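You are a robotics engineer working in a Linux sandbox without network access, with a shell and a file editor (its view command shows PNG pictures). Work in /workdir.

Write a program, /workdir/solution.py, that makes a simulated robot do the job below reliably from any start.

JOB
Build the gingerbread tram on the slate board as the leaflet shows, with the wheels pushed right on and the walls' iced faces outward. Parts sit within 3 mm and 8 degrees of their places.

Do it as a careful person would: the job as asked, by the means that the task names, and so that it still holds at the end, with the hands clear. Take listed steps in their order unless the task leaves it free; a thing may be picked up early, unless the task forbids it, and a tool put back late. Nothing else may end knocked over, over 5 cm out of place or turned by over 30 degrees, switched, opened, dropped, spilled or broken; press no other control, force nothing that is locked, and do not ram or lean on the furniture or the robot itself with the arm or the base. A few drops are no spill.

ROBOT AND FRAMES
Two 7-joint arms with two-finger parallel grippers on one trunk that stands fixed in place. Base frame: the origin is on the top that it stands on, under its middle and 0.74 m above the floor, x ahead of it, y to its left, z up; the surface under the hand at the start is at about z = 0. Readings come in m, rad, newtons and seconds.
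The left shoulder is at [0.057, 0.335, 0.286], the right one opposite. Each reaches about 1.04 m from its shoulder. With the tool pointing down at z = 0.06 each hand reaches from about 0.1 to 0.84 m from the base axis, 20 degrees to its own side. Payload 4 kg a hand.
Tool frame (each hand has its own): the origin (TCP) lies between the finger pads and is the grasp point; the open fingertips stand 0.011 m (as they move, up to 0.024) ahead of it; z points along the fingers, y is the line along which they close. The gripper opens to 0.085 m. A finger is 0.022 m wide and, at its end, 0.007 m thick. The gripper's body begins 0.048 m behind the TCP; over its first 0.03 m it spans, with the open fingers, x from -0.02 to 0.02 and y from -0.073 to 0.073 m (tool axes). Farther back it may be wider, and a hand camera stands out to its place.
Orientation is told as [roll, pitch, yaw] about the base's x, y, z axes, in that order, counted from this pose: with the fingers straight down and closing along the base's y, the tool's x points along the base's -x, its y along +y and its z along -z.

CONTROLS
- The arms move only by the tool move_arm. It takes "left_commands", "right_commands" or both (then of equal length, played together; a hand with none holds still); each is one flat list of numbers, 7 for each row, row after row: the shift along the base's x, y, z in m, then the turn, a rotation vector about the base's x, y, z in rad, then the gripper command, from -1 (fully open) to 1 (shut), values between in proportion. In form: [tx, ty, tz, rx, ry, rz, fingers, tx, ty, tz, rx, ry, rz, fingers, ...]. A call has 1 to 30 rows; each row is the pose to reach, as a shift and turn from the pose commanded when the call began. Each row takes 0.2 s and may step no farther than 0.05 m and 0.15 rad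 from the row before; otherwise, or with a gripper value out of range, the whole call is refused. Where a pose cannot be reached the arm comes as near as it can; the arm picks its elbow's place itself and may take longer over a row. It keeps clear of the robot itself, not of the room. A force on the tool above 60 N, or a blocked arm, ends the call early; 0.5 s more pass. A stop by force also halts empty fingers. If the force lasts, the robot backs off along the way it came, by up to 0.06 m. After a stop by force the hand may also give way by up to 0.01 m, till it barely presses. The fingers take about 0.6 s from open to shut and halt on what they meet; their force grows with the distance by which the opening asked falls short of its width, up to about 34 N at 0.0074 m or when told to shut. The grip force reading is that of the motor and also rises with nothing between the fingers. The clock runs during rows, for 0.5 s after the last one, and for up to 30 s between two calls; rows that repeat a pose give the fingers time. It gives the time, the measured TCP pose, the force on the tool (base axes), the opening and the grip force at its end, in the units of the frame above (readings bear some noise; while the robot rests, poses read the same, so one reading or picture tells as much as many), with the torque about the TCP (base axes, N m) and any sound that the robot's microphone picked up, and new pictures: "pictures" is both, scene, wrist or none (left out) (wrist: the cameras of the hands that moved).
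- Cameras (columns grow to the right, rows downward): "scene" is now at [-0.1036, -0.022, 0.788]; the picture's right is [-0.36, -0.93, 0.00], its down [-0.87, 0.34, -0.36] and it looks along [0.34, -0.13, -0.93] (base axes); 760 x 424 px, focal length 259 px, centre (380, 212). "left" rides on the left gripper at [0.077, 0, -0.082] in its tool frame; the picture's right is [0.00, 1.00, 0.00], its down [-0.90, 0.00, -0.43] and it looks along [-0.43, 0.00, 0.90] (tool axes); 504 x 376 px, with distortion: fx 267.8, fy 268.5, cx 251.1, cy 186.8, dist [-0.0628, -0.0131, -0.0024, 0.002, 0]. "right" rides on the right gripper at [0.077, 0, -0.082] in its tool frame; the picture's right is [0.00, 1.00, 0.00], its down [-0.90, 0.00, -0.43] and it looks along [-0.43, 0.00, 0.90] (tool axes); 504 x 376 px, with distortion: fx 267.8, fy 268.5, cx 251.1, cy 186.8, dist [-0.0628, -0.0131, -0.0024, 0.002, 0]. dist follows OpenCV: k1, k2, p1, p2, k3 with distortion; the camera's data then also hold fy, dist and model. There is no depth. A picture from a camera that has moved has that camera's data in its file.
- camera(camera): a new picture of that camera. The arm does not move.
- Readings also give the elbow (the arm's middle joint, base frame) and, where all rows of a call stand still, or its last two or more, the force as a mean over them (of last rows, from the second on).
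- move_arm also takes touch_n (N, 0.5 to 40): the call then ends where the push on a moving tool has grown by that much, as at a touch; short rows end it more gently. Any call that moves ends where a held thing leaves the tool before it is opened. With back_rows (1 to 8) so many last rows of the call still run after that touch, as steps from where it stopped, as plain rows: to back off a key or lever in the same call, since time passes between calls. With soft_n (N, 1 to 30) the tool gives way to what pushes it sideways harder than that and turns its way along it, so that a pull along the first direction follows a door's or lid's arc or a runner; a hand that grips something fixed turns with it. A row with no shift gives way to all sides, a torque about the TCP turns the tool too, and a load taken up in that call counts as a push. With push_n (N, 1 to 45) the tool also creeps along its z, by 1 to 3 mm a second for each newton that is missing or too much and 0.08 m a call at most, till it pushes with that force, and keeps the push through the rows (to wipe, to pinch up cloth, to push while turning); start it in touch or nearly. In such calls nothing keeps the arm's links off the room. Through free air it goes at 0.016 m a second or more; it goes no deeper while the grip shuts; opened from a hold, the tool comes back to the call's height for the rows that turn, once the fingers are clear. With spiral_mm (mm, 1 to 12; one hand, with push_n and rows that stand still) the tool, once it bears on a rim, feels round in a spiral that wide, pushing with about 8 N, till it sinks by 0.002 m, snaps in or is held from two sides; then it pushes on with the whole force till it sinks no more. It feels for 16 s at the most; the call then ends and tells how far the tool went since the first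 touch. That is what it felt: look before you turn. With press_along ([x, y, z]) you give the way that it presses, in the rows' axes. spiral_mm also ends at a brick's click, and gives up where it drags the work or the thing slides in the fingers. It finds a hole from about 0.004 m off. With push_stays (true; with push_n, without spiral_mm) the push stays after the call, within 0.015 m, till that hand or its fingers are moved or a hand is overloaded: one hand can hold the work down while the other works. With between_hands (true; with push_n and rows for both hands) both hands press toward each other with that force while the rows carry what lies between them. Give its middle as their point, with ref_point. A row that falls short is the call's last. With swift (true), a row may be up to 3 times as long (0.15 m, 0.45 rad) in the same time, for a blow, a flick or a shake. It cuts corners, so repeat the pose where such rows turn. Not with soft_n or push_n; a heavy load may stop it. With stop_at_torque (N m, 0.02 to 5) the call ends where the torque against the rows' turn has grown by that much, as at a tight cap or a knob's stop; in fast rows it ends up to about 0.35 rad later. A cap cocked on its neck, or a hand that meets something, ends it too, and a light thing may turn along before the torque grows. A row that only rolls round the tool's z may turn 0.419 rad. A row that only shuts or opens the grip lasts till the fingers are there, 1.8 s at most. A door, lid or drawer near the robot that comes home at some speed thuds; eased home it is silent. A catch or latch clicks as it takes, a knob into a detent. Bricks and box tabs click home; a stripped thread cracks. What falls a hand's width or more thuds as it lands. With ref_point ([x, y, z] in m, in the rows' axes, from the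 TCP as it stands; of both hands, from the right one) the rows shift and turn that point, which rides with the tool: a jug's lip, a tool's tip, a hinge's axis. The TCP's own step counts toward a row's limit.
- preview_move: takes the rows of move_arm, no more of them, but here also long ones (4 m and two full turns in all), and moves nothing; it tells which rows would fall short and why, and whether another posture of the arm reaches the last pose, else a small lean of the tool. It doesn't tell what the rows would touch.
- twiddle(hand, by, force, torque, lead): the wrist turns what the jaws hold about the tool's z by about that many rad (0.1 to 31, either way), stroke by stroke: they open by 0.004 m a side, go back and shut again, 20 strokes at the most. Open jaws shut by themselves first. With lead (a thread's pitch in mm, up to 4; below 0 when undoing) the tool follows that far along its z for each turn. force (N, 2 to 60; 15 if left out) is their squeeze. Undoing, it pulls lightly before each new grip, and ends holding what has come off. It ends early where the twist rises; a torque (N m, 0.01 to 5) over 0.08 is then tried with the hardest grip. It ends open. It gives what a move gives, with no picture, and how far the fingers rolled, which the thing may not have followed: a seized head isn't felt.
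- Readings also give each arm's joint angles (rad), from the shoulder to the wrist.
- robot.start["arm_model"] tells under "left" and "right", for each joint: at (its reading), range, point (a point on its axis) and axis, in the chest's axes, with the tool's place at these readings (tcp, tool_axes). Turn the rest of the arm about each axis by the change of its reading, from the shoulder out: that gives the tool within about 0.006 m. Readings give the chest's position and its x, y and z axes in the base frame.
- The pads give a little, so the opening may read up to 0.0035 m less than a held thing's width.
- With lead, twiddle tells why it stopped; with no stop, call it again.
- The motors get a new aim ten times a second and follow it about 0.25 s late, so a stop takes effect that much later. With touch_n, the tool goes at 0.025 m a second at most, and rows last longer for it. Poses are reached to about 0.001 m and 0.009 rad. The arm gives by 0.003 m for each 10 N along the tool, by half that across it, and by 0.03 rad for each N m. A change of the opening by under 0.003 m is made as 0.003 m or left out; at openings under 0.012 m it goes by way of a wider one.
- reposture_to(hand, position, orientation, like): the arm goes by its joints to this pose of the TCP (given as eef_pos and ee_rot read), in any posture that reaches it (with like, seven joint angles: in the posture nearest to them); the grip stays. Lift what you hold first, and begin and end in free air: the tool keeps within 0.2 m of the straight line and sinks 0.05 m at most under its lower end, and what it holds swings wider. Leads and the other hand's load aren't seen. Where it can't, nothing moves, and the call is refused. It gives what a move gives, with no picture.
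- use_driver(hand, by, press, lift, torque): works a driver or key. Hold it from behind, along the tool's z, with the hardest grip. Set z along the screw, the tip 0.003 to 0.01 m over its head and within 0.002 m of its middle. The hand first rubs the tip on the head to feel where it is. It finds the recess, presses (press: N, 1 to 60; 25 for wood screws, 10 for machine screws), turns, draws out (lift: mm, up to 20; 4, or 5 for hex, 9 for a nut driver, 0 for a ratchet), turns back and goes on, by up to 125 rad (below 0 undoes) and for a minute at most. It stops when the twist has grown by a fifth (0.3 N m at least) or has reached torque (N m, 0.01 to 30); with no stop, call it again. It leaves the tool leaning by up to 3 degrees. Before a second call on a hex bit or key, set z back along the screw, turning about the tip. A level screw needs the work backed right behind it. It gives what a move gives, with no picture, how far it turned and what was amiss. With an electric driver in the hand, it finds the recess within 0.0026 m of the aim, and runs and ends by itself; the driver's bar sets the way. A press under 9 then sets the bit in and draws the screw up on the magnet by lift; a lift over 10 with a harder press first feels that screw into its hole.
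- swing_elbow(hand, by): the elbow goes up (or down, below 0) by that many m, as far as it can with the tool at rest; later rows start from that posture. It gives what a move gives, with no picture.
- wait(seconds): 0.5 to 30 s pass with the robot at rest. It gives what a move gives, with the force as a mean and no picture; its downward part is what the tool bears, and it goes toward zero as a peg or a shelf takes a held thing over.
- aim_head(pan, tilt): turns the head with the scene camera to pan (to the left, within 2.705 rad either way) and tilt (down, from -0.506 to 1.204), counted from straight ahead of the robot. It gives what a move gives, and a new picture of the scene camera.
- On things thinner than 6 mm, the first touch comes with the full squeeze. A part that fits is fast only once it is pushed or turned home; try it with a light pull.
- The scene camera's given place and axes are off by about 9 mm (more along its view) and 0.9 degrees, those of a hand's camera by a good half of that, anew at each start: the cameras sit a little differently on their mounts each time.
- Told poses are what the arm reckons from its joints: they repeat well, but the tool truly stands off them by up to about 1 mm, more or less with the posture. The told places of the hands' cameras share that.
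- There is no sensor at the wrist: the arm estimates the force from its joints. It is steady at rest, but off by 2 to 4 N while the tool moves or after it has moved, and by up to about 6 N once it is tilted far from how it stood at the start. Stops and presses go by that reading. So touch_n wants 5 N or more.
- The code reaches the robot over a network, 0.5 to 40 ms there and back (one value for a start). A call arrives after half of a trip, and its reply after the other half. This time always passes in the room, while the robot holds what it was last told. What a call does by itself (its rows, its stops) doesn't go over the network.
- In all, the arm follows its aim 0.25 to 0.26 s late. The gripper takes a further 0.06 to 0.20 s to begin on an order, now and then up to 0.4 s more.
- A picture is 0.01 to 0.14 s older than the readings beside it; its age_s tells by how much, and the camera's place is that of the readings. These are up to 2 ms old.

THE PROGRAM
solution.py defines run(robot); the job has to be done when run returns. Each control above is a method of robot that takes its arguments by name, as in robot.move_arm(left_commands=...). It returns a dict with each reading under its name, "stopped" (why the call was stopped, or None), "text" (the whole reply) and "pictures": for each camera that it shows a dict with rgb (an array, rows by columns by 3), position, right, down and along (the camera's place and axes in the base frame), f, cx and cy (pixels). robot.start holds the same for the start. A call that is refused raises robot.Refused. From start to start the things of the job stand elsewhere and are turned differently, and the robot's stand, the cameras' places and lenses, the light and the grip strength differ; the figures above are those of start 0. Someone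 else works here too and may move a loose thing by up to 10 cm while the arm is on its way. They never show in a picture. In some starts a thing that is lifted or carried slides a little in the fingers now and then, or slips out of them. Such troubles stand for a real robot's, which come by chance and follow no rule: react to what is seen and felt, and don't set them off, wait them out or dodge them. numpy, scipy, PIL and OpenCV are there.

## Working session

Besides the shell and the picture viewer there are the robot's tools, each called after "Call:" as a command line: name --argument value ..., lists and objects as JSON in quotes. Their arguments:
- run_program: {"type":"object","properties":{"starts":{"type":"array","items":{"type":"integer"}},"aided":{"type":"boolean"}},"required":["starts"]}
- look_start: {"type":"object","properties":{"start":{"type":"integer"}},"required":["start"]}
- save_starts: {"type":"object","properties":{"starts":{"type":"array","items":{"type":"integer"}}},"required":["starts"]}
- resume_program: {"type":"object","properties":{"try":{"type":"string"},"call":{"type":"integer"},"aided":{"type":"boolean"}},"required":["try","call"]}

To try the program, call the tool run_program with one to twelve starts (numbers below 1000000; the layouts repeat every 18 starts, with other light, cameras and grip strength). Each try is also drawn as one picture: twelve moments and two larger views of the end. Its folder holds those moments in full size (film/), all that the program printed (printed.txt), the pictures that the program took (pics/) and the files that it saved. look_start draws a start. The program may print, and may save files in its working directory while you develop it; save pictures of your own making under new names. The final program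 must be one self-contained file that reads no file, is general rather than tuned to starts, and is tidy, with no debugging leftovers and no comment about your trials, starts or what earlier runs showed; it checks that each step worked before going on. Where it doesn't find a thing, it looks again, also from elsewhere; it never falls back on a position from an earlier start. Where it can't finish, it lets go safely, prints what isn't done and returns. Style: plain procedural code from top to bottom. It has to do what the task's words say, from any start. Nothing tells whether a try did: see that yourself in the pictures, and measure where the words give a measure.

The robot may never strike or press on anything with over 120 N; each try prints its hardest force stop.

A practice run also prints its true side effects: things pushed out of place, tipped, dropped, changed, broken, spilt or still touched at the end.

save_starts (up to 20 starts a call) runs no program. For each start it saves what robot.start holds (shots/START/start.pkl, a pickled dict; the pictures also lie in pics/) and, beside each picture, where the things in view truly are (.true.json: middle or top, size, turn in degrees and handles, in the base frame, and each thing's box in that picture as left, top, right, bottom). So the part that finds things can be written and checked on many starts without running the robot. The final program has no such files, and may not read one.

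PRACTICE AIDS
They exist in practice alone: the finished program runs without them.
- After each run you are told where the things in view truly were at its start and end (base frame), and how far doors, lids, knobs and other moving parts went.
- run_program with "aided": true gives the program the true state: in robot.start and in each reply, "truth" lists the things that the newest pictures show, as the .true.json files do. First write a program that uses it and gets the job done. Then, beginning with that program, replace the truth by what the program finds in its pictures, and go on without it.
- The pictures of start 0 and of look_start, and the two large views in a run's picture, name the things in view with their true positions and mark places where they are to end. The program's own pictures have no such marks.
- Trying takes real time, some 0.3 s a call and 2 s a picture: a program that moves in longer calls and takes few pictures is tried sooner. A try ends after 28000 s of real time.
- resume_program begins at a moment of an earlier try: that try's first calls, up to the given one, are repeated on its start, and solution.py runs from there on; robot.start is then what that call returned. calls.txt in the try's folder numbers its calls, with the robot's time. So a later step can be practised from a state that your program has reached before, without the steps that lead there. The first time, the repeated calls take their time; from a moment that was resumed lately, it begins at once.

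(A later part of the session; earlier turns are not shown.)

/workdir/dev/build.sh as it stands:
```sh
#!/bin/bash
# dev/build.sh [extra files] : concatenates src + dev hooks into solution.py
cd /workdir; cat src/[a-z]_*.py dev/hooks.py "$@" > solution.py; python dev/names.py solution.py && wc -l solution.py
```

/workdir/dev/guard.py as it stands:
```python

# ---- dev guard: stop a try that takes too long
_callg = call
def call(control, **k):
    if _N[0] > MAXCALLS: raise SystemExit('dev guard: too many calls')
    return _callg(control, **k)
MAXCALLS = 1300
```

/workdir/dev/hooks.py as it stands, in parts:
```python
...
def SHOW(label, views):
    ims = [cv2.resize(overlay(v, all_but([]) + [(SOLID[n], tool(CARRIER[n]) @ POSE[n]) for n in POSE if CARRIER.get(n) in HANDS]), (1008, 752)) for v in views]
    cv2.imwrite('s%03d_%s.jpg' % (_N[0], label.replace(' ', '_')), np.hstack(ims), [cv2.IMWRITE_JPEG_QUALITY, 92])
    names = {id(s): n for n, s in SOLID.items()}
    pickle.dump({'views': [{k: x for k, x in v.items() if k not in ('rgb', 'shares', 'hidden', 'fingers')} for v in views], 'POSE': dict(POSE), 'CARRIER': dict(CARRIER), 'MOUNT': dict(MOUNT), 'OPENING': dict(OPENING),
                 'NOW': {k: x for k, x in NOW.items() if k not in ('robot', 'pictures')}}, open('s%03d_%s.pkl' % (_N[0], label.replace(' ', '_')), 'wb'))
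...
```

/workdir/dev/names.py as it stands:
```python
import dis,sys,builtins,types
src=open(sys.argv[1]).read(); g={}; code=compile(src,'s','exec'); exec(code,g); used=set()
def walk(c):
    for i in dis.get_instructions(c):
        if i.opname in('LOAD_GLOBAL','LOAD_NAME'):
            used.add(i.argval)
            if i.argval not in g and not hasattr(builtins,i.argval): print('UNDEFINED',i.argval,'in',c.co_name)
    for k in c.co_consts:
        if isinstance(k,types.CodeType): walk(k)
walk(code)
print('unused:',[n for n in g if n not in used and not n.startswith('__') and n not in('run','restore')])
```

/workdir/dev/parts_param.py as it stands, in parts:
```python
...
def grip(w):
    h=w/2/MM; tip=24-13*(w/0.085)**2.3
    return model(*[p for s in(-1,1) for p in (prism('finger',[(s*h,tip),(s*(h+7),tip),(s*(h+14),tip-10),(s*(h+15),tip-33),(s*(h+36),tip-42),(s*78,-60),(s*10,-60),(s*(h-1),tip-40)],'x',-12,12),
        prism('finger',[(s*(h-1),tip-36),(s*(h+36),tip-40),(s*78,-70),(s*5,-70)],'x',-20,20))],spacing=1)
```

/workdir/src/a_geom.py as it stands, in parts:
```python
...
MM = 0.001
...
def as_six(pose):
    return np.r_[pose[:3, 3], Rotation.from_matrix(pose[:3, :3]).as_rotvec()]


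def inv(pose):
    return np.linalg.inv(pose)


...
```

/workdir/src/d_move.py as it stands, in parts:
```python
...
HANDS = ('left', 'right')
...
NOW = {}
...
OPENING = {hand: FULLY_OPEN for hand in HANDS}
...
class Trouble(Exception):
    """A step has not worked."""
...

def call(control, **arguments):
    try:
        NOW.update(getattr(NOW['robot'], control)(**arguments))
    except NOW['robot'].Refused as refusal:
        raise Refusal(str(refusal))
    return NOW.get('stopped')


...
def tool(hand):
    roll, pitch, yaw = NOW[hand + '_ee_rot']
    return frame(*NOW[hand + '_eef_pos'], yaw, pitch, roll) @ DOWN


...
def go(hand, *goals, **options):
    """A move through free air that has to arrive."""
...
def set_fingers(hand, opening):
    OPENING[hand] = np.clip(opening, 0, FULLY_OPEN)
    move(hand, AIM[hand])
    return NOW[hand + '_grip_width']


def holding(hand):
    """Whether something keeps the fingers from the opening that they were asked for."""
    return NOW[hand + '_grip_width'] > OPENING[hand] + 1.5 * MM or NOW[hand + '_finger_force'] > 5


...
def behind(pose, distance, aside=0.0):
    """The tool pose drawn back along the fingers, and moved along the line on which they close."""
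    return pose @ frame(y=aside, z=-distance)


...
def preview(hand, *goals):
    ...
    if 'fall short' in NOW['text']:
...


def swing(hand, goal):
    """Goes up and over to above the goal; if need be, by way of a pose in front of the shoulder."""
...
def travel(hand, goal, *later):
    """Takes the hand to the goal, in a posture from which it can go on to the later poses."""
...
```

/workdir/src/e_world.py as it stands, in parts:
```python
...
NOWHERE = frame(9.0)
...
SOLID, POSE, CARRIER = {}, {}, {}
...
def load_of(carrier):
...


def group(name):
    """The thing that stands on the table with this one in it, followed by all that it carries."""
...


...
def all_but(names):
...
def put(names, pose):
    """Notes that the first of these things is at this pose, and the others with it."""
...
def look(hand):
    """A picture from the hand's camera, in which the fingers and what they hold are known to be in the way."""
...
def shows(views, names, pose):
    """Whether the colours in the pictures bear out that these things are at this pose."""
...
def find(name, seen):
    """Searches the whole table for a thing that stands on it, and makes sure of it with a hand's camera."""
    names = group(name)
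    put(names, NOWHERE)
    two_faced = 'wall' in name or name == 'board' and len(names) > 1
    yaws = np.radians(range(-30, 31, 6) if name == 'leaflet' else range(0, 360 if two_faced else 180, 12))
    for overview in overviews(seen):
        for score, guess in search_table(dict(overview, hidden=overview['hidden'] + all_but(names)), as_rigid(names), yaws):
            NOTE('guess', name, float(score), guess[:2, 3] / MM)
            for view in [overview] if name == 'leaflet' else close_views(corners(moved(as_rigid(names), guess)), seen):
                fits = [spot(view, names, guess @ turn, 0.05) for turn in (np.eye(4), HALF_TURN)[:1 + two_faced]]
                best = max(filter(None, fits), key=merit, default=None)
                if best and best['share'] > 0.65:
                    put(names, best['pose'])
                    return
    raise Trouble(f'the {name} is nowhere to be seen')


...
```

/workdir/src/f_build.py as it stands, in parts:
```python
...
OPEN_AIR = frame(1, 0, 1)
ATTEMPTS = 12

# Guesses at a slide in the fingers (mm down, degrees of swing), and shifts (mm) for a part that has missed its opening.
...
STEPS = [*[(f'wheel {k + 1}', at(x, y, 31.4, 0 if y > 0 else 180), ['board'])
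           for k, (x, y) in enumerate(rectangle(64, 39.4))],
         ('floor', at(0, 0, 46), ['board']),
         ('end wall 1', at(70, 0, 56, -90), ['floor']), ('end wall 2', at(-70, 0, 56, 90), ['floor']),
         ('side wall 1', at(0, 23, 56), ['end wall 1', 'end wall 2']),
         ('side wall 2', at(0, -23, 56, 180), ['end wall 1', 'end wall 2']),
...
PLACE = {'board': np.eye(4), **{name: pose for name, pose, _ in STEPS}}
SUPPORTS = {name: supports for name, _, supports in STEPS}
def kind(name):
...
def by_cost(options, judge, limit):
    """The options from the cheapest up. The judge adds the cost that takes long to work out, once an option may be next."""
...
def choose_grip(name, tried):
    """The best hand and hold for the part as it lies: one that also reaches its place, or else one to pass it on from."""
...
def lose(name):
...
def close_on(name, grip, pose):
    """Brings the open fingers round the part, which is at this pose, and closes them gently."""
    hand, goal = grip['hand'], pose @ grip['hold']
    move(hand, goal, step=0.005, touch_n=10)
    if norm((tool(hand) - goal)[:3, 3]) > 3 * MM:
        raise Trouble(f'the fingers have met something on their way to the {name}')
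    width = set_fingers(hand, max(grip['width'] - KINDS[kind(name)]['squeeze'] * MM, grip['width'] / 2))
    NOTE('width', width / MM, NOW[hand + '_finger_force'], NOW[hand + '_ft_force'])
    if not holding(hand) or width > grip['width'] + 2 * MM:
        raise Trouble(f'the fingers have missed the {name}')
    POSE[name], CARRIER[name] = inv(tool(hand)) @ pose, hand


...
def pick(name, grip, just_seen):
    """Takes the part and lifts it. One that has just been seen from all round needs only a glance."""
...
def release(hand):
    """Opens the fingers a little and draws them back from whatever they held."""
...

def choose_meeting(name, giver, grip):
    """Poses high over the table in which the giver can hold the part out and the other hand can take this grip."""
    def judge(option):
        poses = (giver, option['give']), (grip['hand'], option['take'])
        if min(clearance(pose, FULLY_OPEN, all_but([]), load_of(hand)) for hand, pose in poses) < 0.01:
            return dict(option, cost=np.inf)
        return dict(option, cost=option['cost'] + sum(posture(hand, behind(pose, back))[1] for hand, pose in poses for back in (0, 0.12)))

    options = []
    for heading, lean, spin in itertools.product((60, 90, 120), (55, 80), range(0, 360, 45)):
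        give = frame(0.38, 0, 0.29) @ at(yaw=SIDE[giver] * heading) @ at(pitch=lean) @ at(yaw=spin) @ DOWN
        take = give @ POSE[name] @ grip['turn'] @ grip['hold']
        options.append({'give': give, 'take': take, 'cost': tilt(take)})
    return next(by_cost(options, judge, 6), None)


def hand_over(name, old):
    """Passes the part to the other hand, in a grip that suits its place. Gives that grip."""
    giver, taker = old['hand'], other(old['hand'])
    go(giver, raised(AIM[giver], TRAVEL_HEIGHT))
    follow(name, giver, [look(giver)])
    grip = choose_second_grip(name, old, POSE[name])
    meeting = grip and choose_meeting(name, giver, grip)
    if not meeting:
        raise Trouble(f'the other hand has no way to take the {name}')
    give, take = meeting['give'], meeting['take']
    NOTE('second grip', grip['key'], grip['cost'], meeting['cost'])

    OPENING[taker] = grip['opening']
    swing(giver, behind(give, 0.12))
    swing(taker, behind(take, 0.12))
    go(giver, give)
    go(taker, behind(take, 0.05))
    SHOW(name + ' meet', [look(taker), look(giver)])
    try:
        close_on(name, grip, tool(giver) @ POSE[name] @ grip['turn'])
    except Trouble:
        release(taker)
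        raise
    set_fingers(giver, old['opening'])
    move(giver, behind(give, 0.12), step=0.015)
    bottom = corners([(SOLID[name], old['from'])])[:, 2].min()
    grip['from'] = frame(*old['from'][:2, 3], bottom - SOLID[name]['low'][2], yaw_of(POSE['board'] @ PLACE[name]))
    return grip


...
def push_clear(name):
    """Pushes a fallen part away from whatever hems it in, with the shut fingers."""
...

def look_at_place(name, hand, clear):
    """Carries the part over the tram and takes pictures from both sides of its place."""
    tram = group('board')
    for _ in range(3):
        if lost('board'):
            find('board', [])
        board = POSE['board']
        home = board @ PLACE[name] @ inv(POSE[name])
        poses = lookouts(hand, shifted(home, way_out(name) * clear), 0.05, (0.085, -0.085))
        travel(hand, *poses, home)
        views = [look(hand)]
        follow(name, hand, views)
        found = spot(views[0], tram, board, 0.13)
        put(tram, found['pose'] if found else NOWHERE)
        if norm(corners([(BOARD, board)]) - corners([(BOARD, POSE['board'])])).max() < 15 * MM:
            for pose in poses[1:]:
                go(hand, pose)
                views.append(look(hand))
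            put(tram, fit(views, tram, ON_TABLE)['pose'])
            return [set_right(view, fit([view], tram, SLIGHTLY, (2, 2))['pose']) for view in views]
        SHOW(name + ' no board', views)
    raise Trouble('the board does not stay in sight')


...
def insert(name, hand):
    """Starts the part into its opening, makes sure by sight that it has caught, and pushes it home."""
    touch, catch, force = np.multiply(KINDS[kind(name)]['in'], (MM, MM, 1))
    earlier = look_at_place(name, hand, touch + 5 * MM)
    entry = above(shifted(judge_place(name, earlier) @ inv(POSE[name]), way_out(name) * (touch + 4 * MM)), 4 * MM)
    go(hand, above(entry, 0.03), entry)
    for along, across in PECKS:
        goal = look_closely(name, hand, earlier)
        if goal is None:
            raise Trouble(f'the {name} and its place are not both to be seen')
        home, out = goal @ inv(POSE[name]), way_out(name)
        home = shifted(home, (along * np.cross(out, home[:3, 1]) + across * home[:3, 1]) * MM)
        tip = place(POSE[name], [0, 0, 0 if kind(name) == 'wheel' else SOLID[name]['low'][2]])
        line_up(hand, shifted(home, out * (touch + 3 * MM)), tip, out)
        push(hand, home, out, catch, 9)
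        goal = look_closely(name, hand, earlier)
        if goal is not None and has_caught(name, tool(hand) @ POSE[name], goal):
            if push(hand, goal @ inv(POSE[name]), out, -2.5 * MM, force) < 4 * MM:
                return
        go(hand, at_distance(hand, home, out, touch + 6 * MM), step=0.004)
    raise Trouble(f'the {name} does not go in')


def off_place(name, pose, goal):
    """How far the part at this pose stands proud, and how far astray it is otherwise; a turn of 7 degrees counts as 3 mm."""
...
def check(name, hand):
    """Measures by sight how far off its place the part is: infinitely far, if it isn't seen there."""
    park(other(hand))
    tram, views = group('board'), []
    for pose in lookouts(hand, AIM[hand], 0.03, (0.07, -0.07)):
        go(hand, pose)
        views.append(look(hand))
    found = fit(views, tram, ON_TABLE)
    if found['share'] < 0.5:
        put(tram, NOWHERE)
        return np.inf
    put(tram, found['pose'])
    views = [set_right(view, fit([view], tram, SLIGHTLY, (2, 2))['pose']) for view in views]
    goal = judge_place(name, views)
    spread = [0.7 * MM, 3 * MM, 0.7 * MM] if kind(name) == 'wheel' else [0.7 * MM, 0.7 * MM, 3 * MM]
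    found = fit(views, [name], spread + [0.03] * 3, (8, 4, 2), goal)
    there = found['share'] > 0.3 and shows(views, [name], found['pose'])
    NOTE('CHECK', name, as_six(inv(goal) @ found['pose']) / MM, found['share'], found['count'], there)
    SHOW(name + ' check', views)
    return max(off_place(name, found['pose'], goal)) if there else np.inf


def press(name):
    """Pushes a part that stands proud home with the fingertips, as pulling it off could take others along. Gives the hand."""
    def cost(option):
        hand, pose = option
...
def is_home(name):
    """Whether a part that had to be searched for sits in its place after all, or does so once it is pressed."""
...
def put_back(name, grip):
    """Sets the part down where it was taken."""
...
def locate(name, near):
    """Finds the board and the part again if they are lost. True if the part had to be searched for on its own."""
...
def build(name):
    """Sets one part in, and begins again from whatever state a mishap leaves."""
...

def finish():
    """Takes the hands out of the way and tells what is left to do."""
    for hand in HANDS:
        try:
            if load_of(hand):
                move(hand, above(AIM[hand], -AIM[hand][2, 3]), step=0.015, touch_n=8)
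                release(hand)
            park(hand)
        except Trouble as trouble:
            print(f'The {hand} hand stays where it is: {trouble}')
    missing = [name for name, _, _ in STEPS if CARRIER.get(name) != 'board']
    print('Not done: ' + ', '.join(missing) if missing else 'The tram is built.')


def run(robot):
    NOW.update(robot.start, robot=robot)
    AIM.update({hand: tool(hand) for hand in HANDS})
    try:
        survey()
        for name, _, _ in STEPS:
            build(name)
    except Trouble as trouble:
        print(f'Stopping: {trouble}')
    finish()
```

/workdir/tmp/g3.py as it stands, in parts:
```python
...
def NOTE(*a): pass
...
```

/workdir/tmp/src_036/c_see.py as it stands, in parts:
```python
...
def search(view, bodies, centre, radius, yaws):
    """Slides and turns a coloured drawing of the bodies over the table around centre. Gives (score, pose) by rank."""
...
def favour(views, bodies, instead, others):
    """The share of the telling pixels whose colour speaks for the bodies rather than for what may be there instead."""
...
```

```bash
cd /workdir; python - <<'E'
def sub(p, a, b, n=1):
    s=open(p).read(); assert s.count(a)==n, (a, s.count(a)); open(p,'w').write(s.replace(a,b))
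D,W,B='src/d_move.py','src/e_world.py','src/f_build.py'
sub(D,'''def call(control''','''class Unseen(Trouble):
    """A search of the whole table has not found a thing."""


def call(control''')
sub(W,"raise Trouble(f'the {name} is nowhere to be seen')","raise Unseen(f'the {name} is nowhere to be seen')",2)
sub(B,'''    NOTE('width', width / MM, NOW[hand + '_finger_force'], NOW[hand + '_ft_force'])
''','''    NOTE('width', width / MM, NOW[hand + '_finger_force'], NOW[hand + '_ft_force'])
    if NOW[hand + '_finger_force'] < LEAST_GRIP:
        width = set_fingers(hand, OPENING[hand] - 3 * MM)
        NOTE('firmer', width / MM, NOW[hand + '_finger_force'])
''')
sub(B,"ATTEMPTS = 12\n","LEAST_GRIP = 6\nATTEMPTS = 12\n")
# several meetings
sub(B,'''def choose_meeting(name, giver, grip):
    """Poses high over the table in which the giver can hold the part out and the other hand can take this grip."""''',
'''def meetings(name, giver, grip):
    """Poses high over the table in which the giver can hold the part out and the other hand can take this grip, best first."""''')
sub(B,"    return next(by_cost(options, judge, 6), None)\n","    return by_cost(options, judge, 6)\n")
sub(B,'''    meeting = grip and choose_meeting(name, giver, grip)
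    if not meeting:
        raise Trouble(f'the other hand has no way to take the {name}')
    give, take = meeting['give'], meeting['take']
    NOTE('second grip', grip['key'], grip['cost'], meeting['cost'])

    OPENING[taker] = grip['opening']
    swing(giver, behind(give, 0.12))
    swing(taker, behind(take, 0.12))
    go(giver, give)
''','''    for meeting in itertools.islice(meetings(name, giver, grip), 8) if grip else ():
        give, take = meeting['give'], meeting['take']
        NOTE('second grip', grip['key'], grip['cost'], meeting['cost'])
        OPENING[taker] = grip['opening']
        try:
            travel(giver, behind(give, 0.12), give)
            swing(taker, behind(take, 0.12))
            preview(taker, take)
            break
        except Refusal as refusal:
            print(f'No handing over there: {refusal}')
    else:
        raise Trouble(f'the other hand has no way to take the {name}')

    go(giver, give)
''')
sub(B,'''def look_at_place(name, hand, clear):''','''def to_do():
    return [name for name, _, _ in STEPS if CARRIER.get(name) != 'board']


def note_gaps(views):
    """Strikes off the parts that were set in but are no longer in their places."""
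    for name in load_of('board'):
        if favour(views, [(SOLID[name], POSE[name])], [], all_but([name])) < (0.25 if kind(name) == 'wheel' else 0.4):
            print(f'The {name} has come off.')
            NOTE('GONE', name)
            SHOW(name + ' off', views)
            lose(name)


def look_at_place(name, hand, clear):''')
sub(B,'''    earlier = look_at_place(name, hand, touch + 5 * MM)
''','''    earlier = look_at_place(name, hand, touch + 5 * MM)
    note_gaps(earlier)
    if to_do()[0] != name:
        raise Trouble(f'the {to_do()[0]} has to go on first')
''')
sub(B,'''    there = found['share'] > 0.3 and shows(views, [name], found['pose'])
    NOTE('CHECK', name, as_six(inv(goal) @ found['pose']) / MM, found['share'], found['count'], there)
    SHOW(name + ' check', views)
    return max(off_place(name, found['pose'], goal)) if there else np.inf
''','''    there = found['share'] > 0.3 and shows(views, [name], found['pose'])
    NOTE('CHECK', name, as_six(inv(goal) @ found['pose']) / MM, found['share'], found['count'], there)
    SHOW(name + ' check', views)
    if not there:
        return np.inf
    POSE[name] = found['pose']
    note_gaps(views)
    return max(off_place(name, found['pose'], goal))
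''')
E
grep -n "def build" -A75 src/f_build.py | head -5; grep -n "reposture" -B2 -A12 src/d_move.py | sed -n 1,5p
```

```text
589:def build(name):
590-    """Sets one part in, and begins again from whatever state a mishap leaves."""
591-    grip, tried, misses, near = None, [], 0, POSE['board'][:3, 3]
592-    for _ in range(ATTEMPTS):
593-        try:
148-
149-
150:def reposture(hand, goal):
151-    """Goes by the joints over to above the goal. False if the arm finds no way."""
152-    high = raised(goal, TRAVEL_HEIGHT)
```

```bash
cd /workdir; python - <<'E'
def sub(p, a, b, n=1):
    s=open(p).read(); assert s.count(a)==n, (a, s.count(a)); open(p,'w').write(s.replace(a,b))
B='src/f_build.py'
s=open(B).read(); i=s.index('def build(name):'); j=s.index('def finish():')
s=s[:i]+'''def build(name):
    """Sets one part in, and begins again from whatever state a mishap leaves. False if an earlier step has come undone."""
    if any(name in SUPPORTS[later] for later in load_of('board')):
        raise Trouble(f'the {name} cannot go back under the parts that it carried')
    grip, tried, misses, searches, near = None, [], 0, 0, POSE['board'][:3, 3]
    for _ in range(ATTEMPTS):
        try:
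            if grip and not (load_of(grip['hand']) and holding(grip['hand'])):
                release(grip['hand'])
            elif grip and (tried.count(grip['key']) % 2 == 0 or to_do()[0] != name):
                put_back(name, grip)
            if to_do()[0] != name:
                return False
            if CARRIER.get(name) not in HANDS:
                grip, misses = None, misses + 1
                just_seen = locate(name, near)
                near = POSE[name][:3, 3]
                if just_seen and is_home(name):
                    return True
                grip = choose_grip(name, tried)
                if not grip:
                    push_clear(name)
                    raise Trouble(f'the {name} was hemmed in')
                pick(name, grip, just_seen)
                misses = 0
            if not grip['final']:
                grip = hand_over(name, grip)
            insert(name, grip['hand'])
            release(grip['hand'])
            fault = check(name, grip['hand'])
            if 2 * MM < fault < np.inf:
                fault = check(name, press(name))
            if fault < 3 * MM:
                return True
            lose(name)
            raise Trouble(f'the {name} does not sit in its place')
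        except Trouble as trouble:
            print(f'Trouble with the {name}: {trouble}')
            NOTE('TROUBLE', name, trouble)
            searches += isinstance(trouble, Unseen)
            if searches == 2:
                break
            if grip:
                SHOW(name + ' trouble', [look(grip['hand'])])
                tried.append(grip['key'])
                near = tool(grip['hand'])[:3, 3]
            if misses and misses % 3 == 0 and CARRIER.get(name) not in HANDS:
                lose(name)
            elif not grip:
                put(group(name), NOWHERE)
    if CARRIER.get(name) in HANDS:
        put_back(name, grip)
    raise Trouble(f'the {name} could not be set in')


'''+s[j:]
open(B,'w').write(s)
sub(B,'''    missing = [name for name, _, _ in STEPS if CARRIER.get(name) != 'board']
    print('Not done: ' + ', '.join(missing) if missing else 'The tram is built.')''','''    print('Not done: ' + ', '.join(to_do()) if to_do() else 'The tram is built.')''')
sub(B,'''        for name, _, _ in STEPS:
            build(name)
''','''        for _ in range(len(STEPS) + SETBACKS):
            name = next(iter(to_do()), None)
            if name and build(name):
                POSE[name], CARRIER[name] = POSE['board'] @ PLACE[name], 'board'
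''')
sub(B,"ATTEMPTS = 12\n","ATTEMPTS = 12\nSETBACKS = 6\n")
E
cat > tmp/h2.py <<'E'
import glob,re,sys,numpy as np,collections
np.set_printoptions(precision=1,suppress=True,linewidth=200)
for kind in ('sign','wheel','end wall','roof','floor'):
  print(kind)
  for f in sorted(glob.glob('/workdir/runs/029*/log.txt')+glob.glob('/workdir/runs/030*/log.txt')+glob.glob('/workdir/runs/043*/log.txt')):
    out=[];acc=None
    for l in open(f):
        if ' width ' in l: acc=np.zeros(6); done=False
        m=re.search(r'(held|SLID) %s[ \d]* \[([^\]]*)\]'%kind,l)
        if m and not done: acc=acc+np.array(m.group(2).split(),float)
        if 'pushed' in l and acc is not None and acc.any() and not done: out.append('(%.1f %.1f %.1f p%.0f)'%(*acc[:3],acc[4])); done=True
    print('  ',f.split('/')[3],*out)
E
python tmp/h2.py
```

```text
sign
   029_start2 (2.5 0.2 -0.3 p-1) (0.4 0.1 -0.6 p-3)
   029_start4 (-1.2 -1.0 0.4 p3) (-0.4 1.1 -0.5 p1)
   029_start5 (2.2 -0.9 -0.8 p-7) (-0.7 0.0 0.2 p8)
   030_start10
   030_start11 (-0.8 -1.0 -0.2 p8) (1.6 0.8 6.6 p-3)
   030_start12 (0.8 -1.1 -0.1 p13) (-0.3 -0.4 0.3 p11)
   030_start13
   030_start14 (-1.3 -0.3 -1.3 p-14) (-0.2 0.6 -0.4 p11) (1.5 0.6 0.6 p-1) (0.8 0.8 1.1 p4)
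   030_start16 (0.5 0.2 -0.0 p2) (-0.2 1.2 0.2 p-2)
   030_start6 (-1.4 0.1 0.5 p7) (-0.2 0.6 -1.1 p4)
   030_start8 (-0.0 0.2 0.4 p4) (-0.8 0.5 -0.4 p-1)
   030_start9 (0.1 -1.1 0.3 p5) (0.6 0.4 1.3 p1)
   043_start7 (-0.0 0.6 -0.8 p-2)
wheel
   029_start2 (-0.3 0.5 -0.5 p2) (-0.1 0.8 0.3 p8) (0.0 0.4 0.6 p-1) (0.1 0.1 0.2 p11)
   029_start4 (0.4 0.0 -0.1 p5) (0.2 -0.4 0.3 p3) (-0.2 0.5 -0.2 p5) (-1.4 0.4 -0.8 p0)
   029_start5 (0.2 1.4 -0.6 p1) (-0.6 0.2 -1.3 p-0) (0.3 0.3 0.3 p2) (-1.2 -0.8 -0.6 p7)
   030_start10 (0.2 -0.6 -0.4 p-2) (0.3 0.2 -0.4 p3) (-0.4 -0.1 0.1 p3) (0.2 0.2 -0.2 p-1)
   030_start11 (2.6 0.2 1.6 p8) (0.9 0.6 -0.6 p12) (-0.9 0.5 0.1 p-4) (-0.9 -0.1 0.1 p-1)
   030_start12 (1.7 0.5 0.6 p10) (1.7 1.0 -0.0 p22) (-0.4 0.6 -0.1 p1) (0.3 -0.4 -0.1 p7)
   030_start13 (0.2 -0.6 0.4 p4) (0.3 0.4 -0.4 p5) (0.0 -0.4 0.2 p-1) (-0.0 -0.6 -0.0 p3)
   030_start14 (-0.2 0.1 -0.9 p14) (0.8 -0.8 -0.6 p11) (-1.3 1.0 -0.2 p3) (-0.5 0.3 0.2 p-2)
   030_start16 (0.1 -0.4 -0.6 p-3) (1.3 -0.7 0.9 p3) (-0.3 -0.6 0.4 p-6) (-0.1 0.6 0.4 p3)
   030_start6 (-0.1 -0.5 -2.0 p45) (1.3 0.0 0.1 p1) (-0.8 1.0 -2.3 p22) (-0.4 1.2 -1.6 p22)
   030_start8 (-0.7 1.8 0.1 p4) (-0.4 2.1 -0.1 p2) (-0.3 -0.8 -0.2 p2) (-0.6 -0.8 -0.4 p5)
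   030_start9 (-0.7 -0.5 -1.7 p10) (-0.4 0.3 0.2 p7) (0.6 -0.7 0.2 p4) (-0.7 -0.5 -0.5 p-1)
   043_start7 (-0.2 -0.5 0.3 p6) (0.0 -0.4 -0.3 p3) (-0.2 1.7 0.3 p1) (0.0 0.4 0.4 p1)
end wall
   029_start2 (0.6 -0.6 -1.0 p4) (-1.1 -0.6 1.4 p6)
   029_start4 (-1.3 1.2 1.3 p4) (-0.2 -0.5 -1.1 p9)
   029_start5 (-1.1 0.6 0.8 p10) (-1.0 -0.4 0.8 p15)
   030_start10
   030_start11 (-1.4 0.8 0.9 p10) (-1.8 0.7 4.0 p3)
   030_start12 (-1.3 0.7 1.0 p8) (-0.9 0.8 0.9 p14)
   030_start13
   030_start14 (-1.9 0.5 1.5 p4) (-1.5 1.1 5.0 p15)
   030_start16 (-0.9 0.7 1.4 p11) (-1.6 1.3 0.9 p10)
   030_start6 (-0.1 -1.1 -1.4 p-1) (-1.1 1.5 1.1 p11)
   030_start8 (0.2 0.1 -0.2 p1) (-0.8 -0.5 1.0 p11)
   030_start9 (-1.4 0.5 6.3 p13) (-1.4 -0.1 1.0 p10)
   043_start7 (-0.4 0.2 -0.1 p-5) (-0.2 0.2 -1.5 p20)
roof
   029_start2 (1.5 -0.4 1.6 p-7)
   029_start4 (-0.9 -0.5 1.6 p-22)
   029_start5 (2.1 -0.6 1.2 p-11)
   030_start10
   030_start11 (-0.0 0.8 1.6 p-14)
   030_start12 (1.1 -0.6 0.9 p-22)
   030_start13
   030_start14 (1.7 0.5 1.8 p-12)
   030_start16 (1.7 1.5 1.1 p-15)
   030_start6 (0.9 0.5 1.2 p-13)
   030_start8 (-0.4 -0.2 1.4 p-14)
   030_start9 (-0.3 0.8 1.2 p1)
   043_start7 (0.8 0.9 2.1 p-5)
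floor
   029_start2 (-0.9 0.9 1.9 p-21)
   029_start4 (-0.6 1.3 1.6 p-12)
   029_start5 (-1.1 0.8 1.9 p-15)
   030_start10
   030_start11 (-0.6 0.2 2.5 p-3)
   030_start12 (-1.2 -0.1 2.5 p-24)
   030_start13 (-1.0 0.8 2.9 p6)
   030_start14 (0.0 0.5 8.2 p-34)
   030_start16 (-1.7 0.6 2.2 p-3)
   030_start6 (0.4 1.6 1.7 p-20)
   030_start8 (-0.6 2.1 2.1 p-21)
   030_start9 (-0.1 0.5 0.7 p-11)
   043_start7 (0.7 0.5 0.8 p-13)
```

```bash
cd /workdir; cat > tmp/h3.py <<'E'
import glob,re,sys,numpy as np,collections
R=collections.defaultdict(list)
fs=[f for r in sys.argv[1:] for f in sorted(glob.glob('/workdir/runs/%s_*/log.txt'%r))]
for f in fs:
    n=0;first=None
    for l in open(f):
        if ' width ' in l: n=0; first=None
        if ' pushed ' in l: p=[float(x) for x in re.findall(r'-?\d+\.?\d*',l.split('pushed')[1])]
        m=re.search(r'caught ([a-z ]+?)[ \d]* \[',l)
        if m:
            n+=1
            if n==1: first=p
        m=re.search(r'CHECK ([a-z ]+?)[ \d]* \[',l)
        if m and n: R[m.group(1)].append((n,np.hypot(first[0],first[1]) if m.group(1)!='wheel' else np.hypot(first[0],first[2]),np.hypot(first[3],first[4]))); n=0
for k,v in R.items():
    v=np.array(v); print(k,len(v),'pecks',dict(sorted(collections.Counter(v[:,0].astype(int).tolist()).items())),'first push sideways mm',np.percentile(v[:,1],[50,90,100]).round(1),'N',np.percentile(v[:,2],[50,90,100]).round(1))
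E
python tmp/h3.py 029 030 035 036 039 041 043
```

```text
wheel 106 pecks {1: 105, 2: 1} first push sideways mm [0.4 0.7 1.3] N [1.6 2.8 6. ]
floor 23 pecks {1: 23} first push sideways mm [0.4 0.7 0.9] N [1.2 2.  2.6]
end wall 48 pecks {1: 44, 2: 2, 4: 2} first push sideways mm [0.3 1.  1.2] N [1.3 2.6 3. ]
side wall 40 pecks {1: 40} first push sideways mm [0.3 0.6 0.9] N [1.4 2.3 3.3]
roof 20 pecks {1: 18, 2: 1, 9: 1} first push sideways mm [0.3 0.5 1. ] N [1.3 2.4 2.9]
sign 36 pecks {1: 33, 2: 1, 4: 2} first push sideways mm [0.3 0.7 1.2] N [1.2 2.7 2.9]
pantograph 14 pecks {1: 11, 2: 1, 4: 2} first push sideways mm [0.2 0.7 0.9] N [1.5 3.3 4.6]
```

```bash
cd /workdir; dev/build.sh dev/guard.py
```

```text
unused: []
1848 solution.py
```

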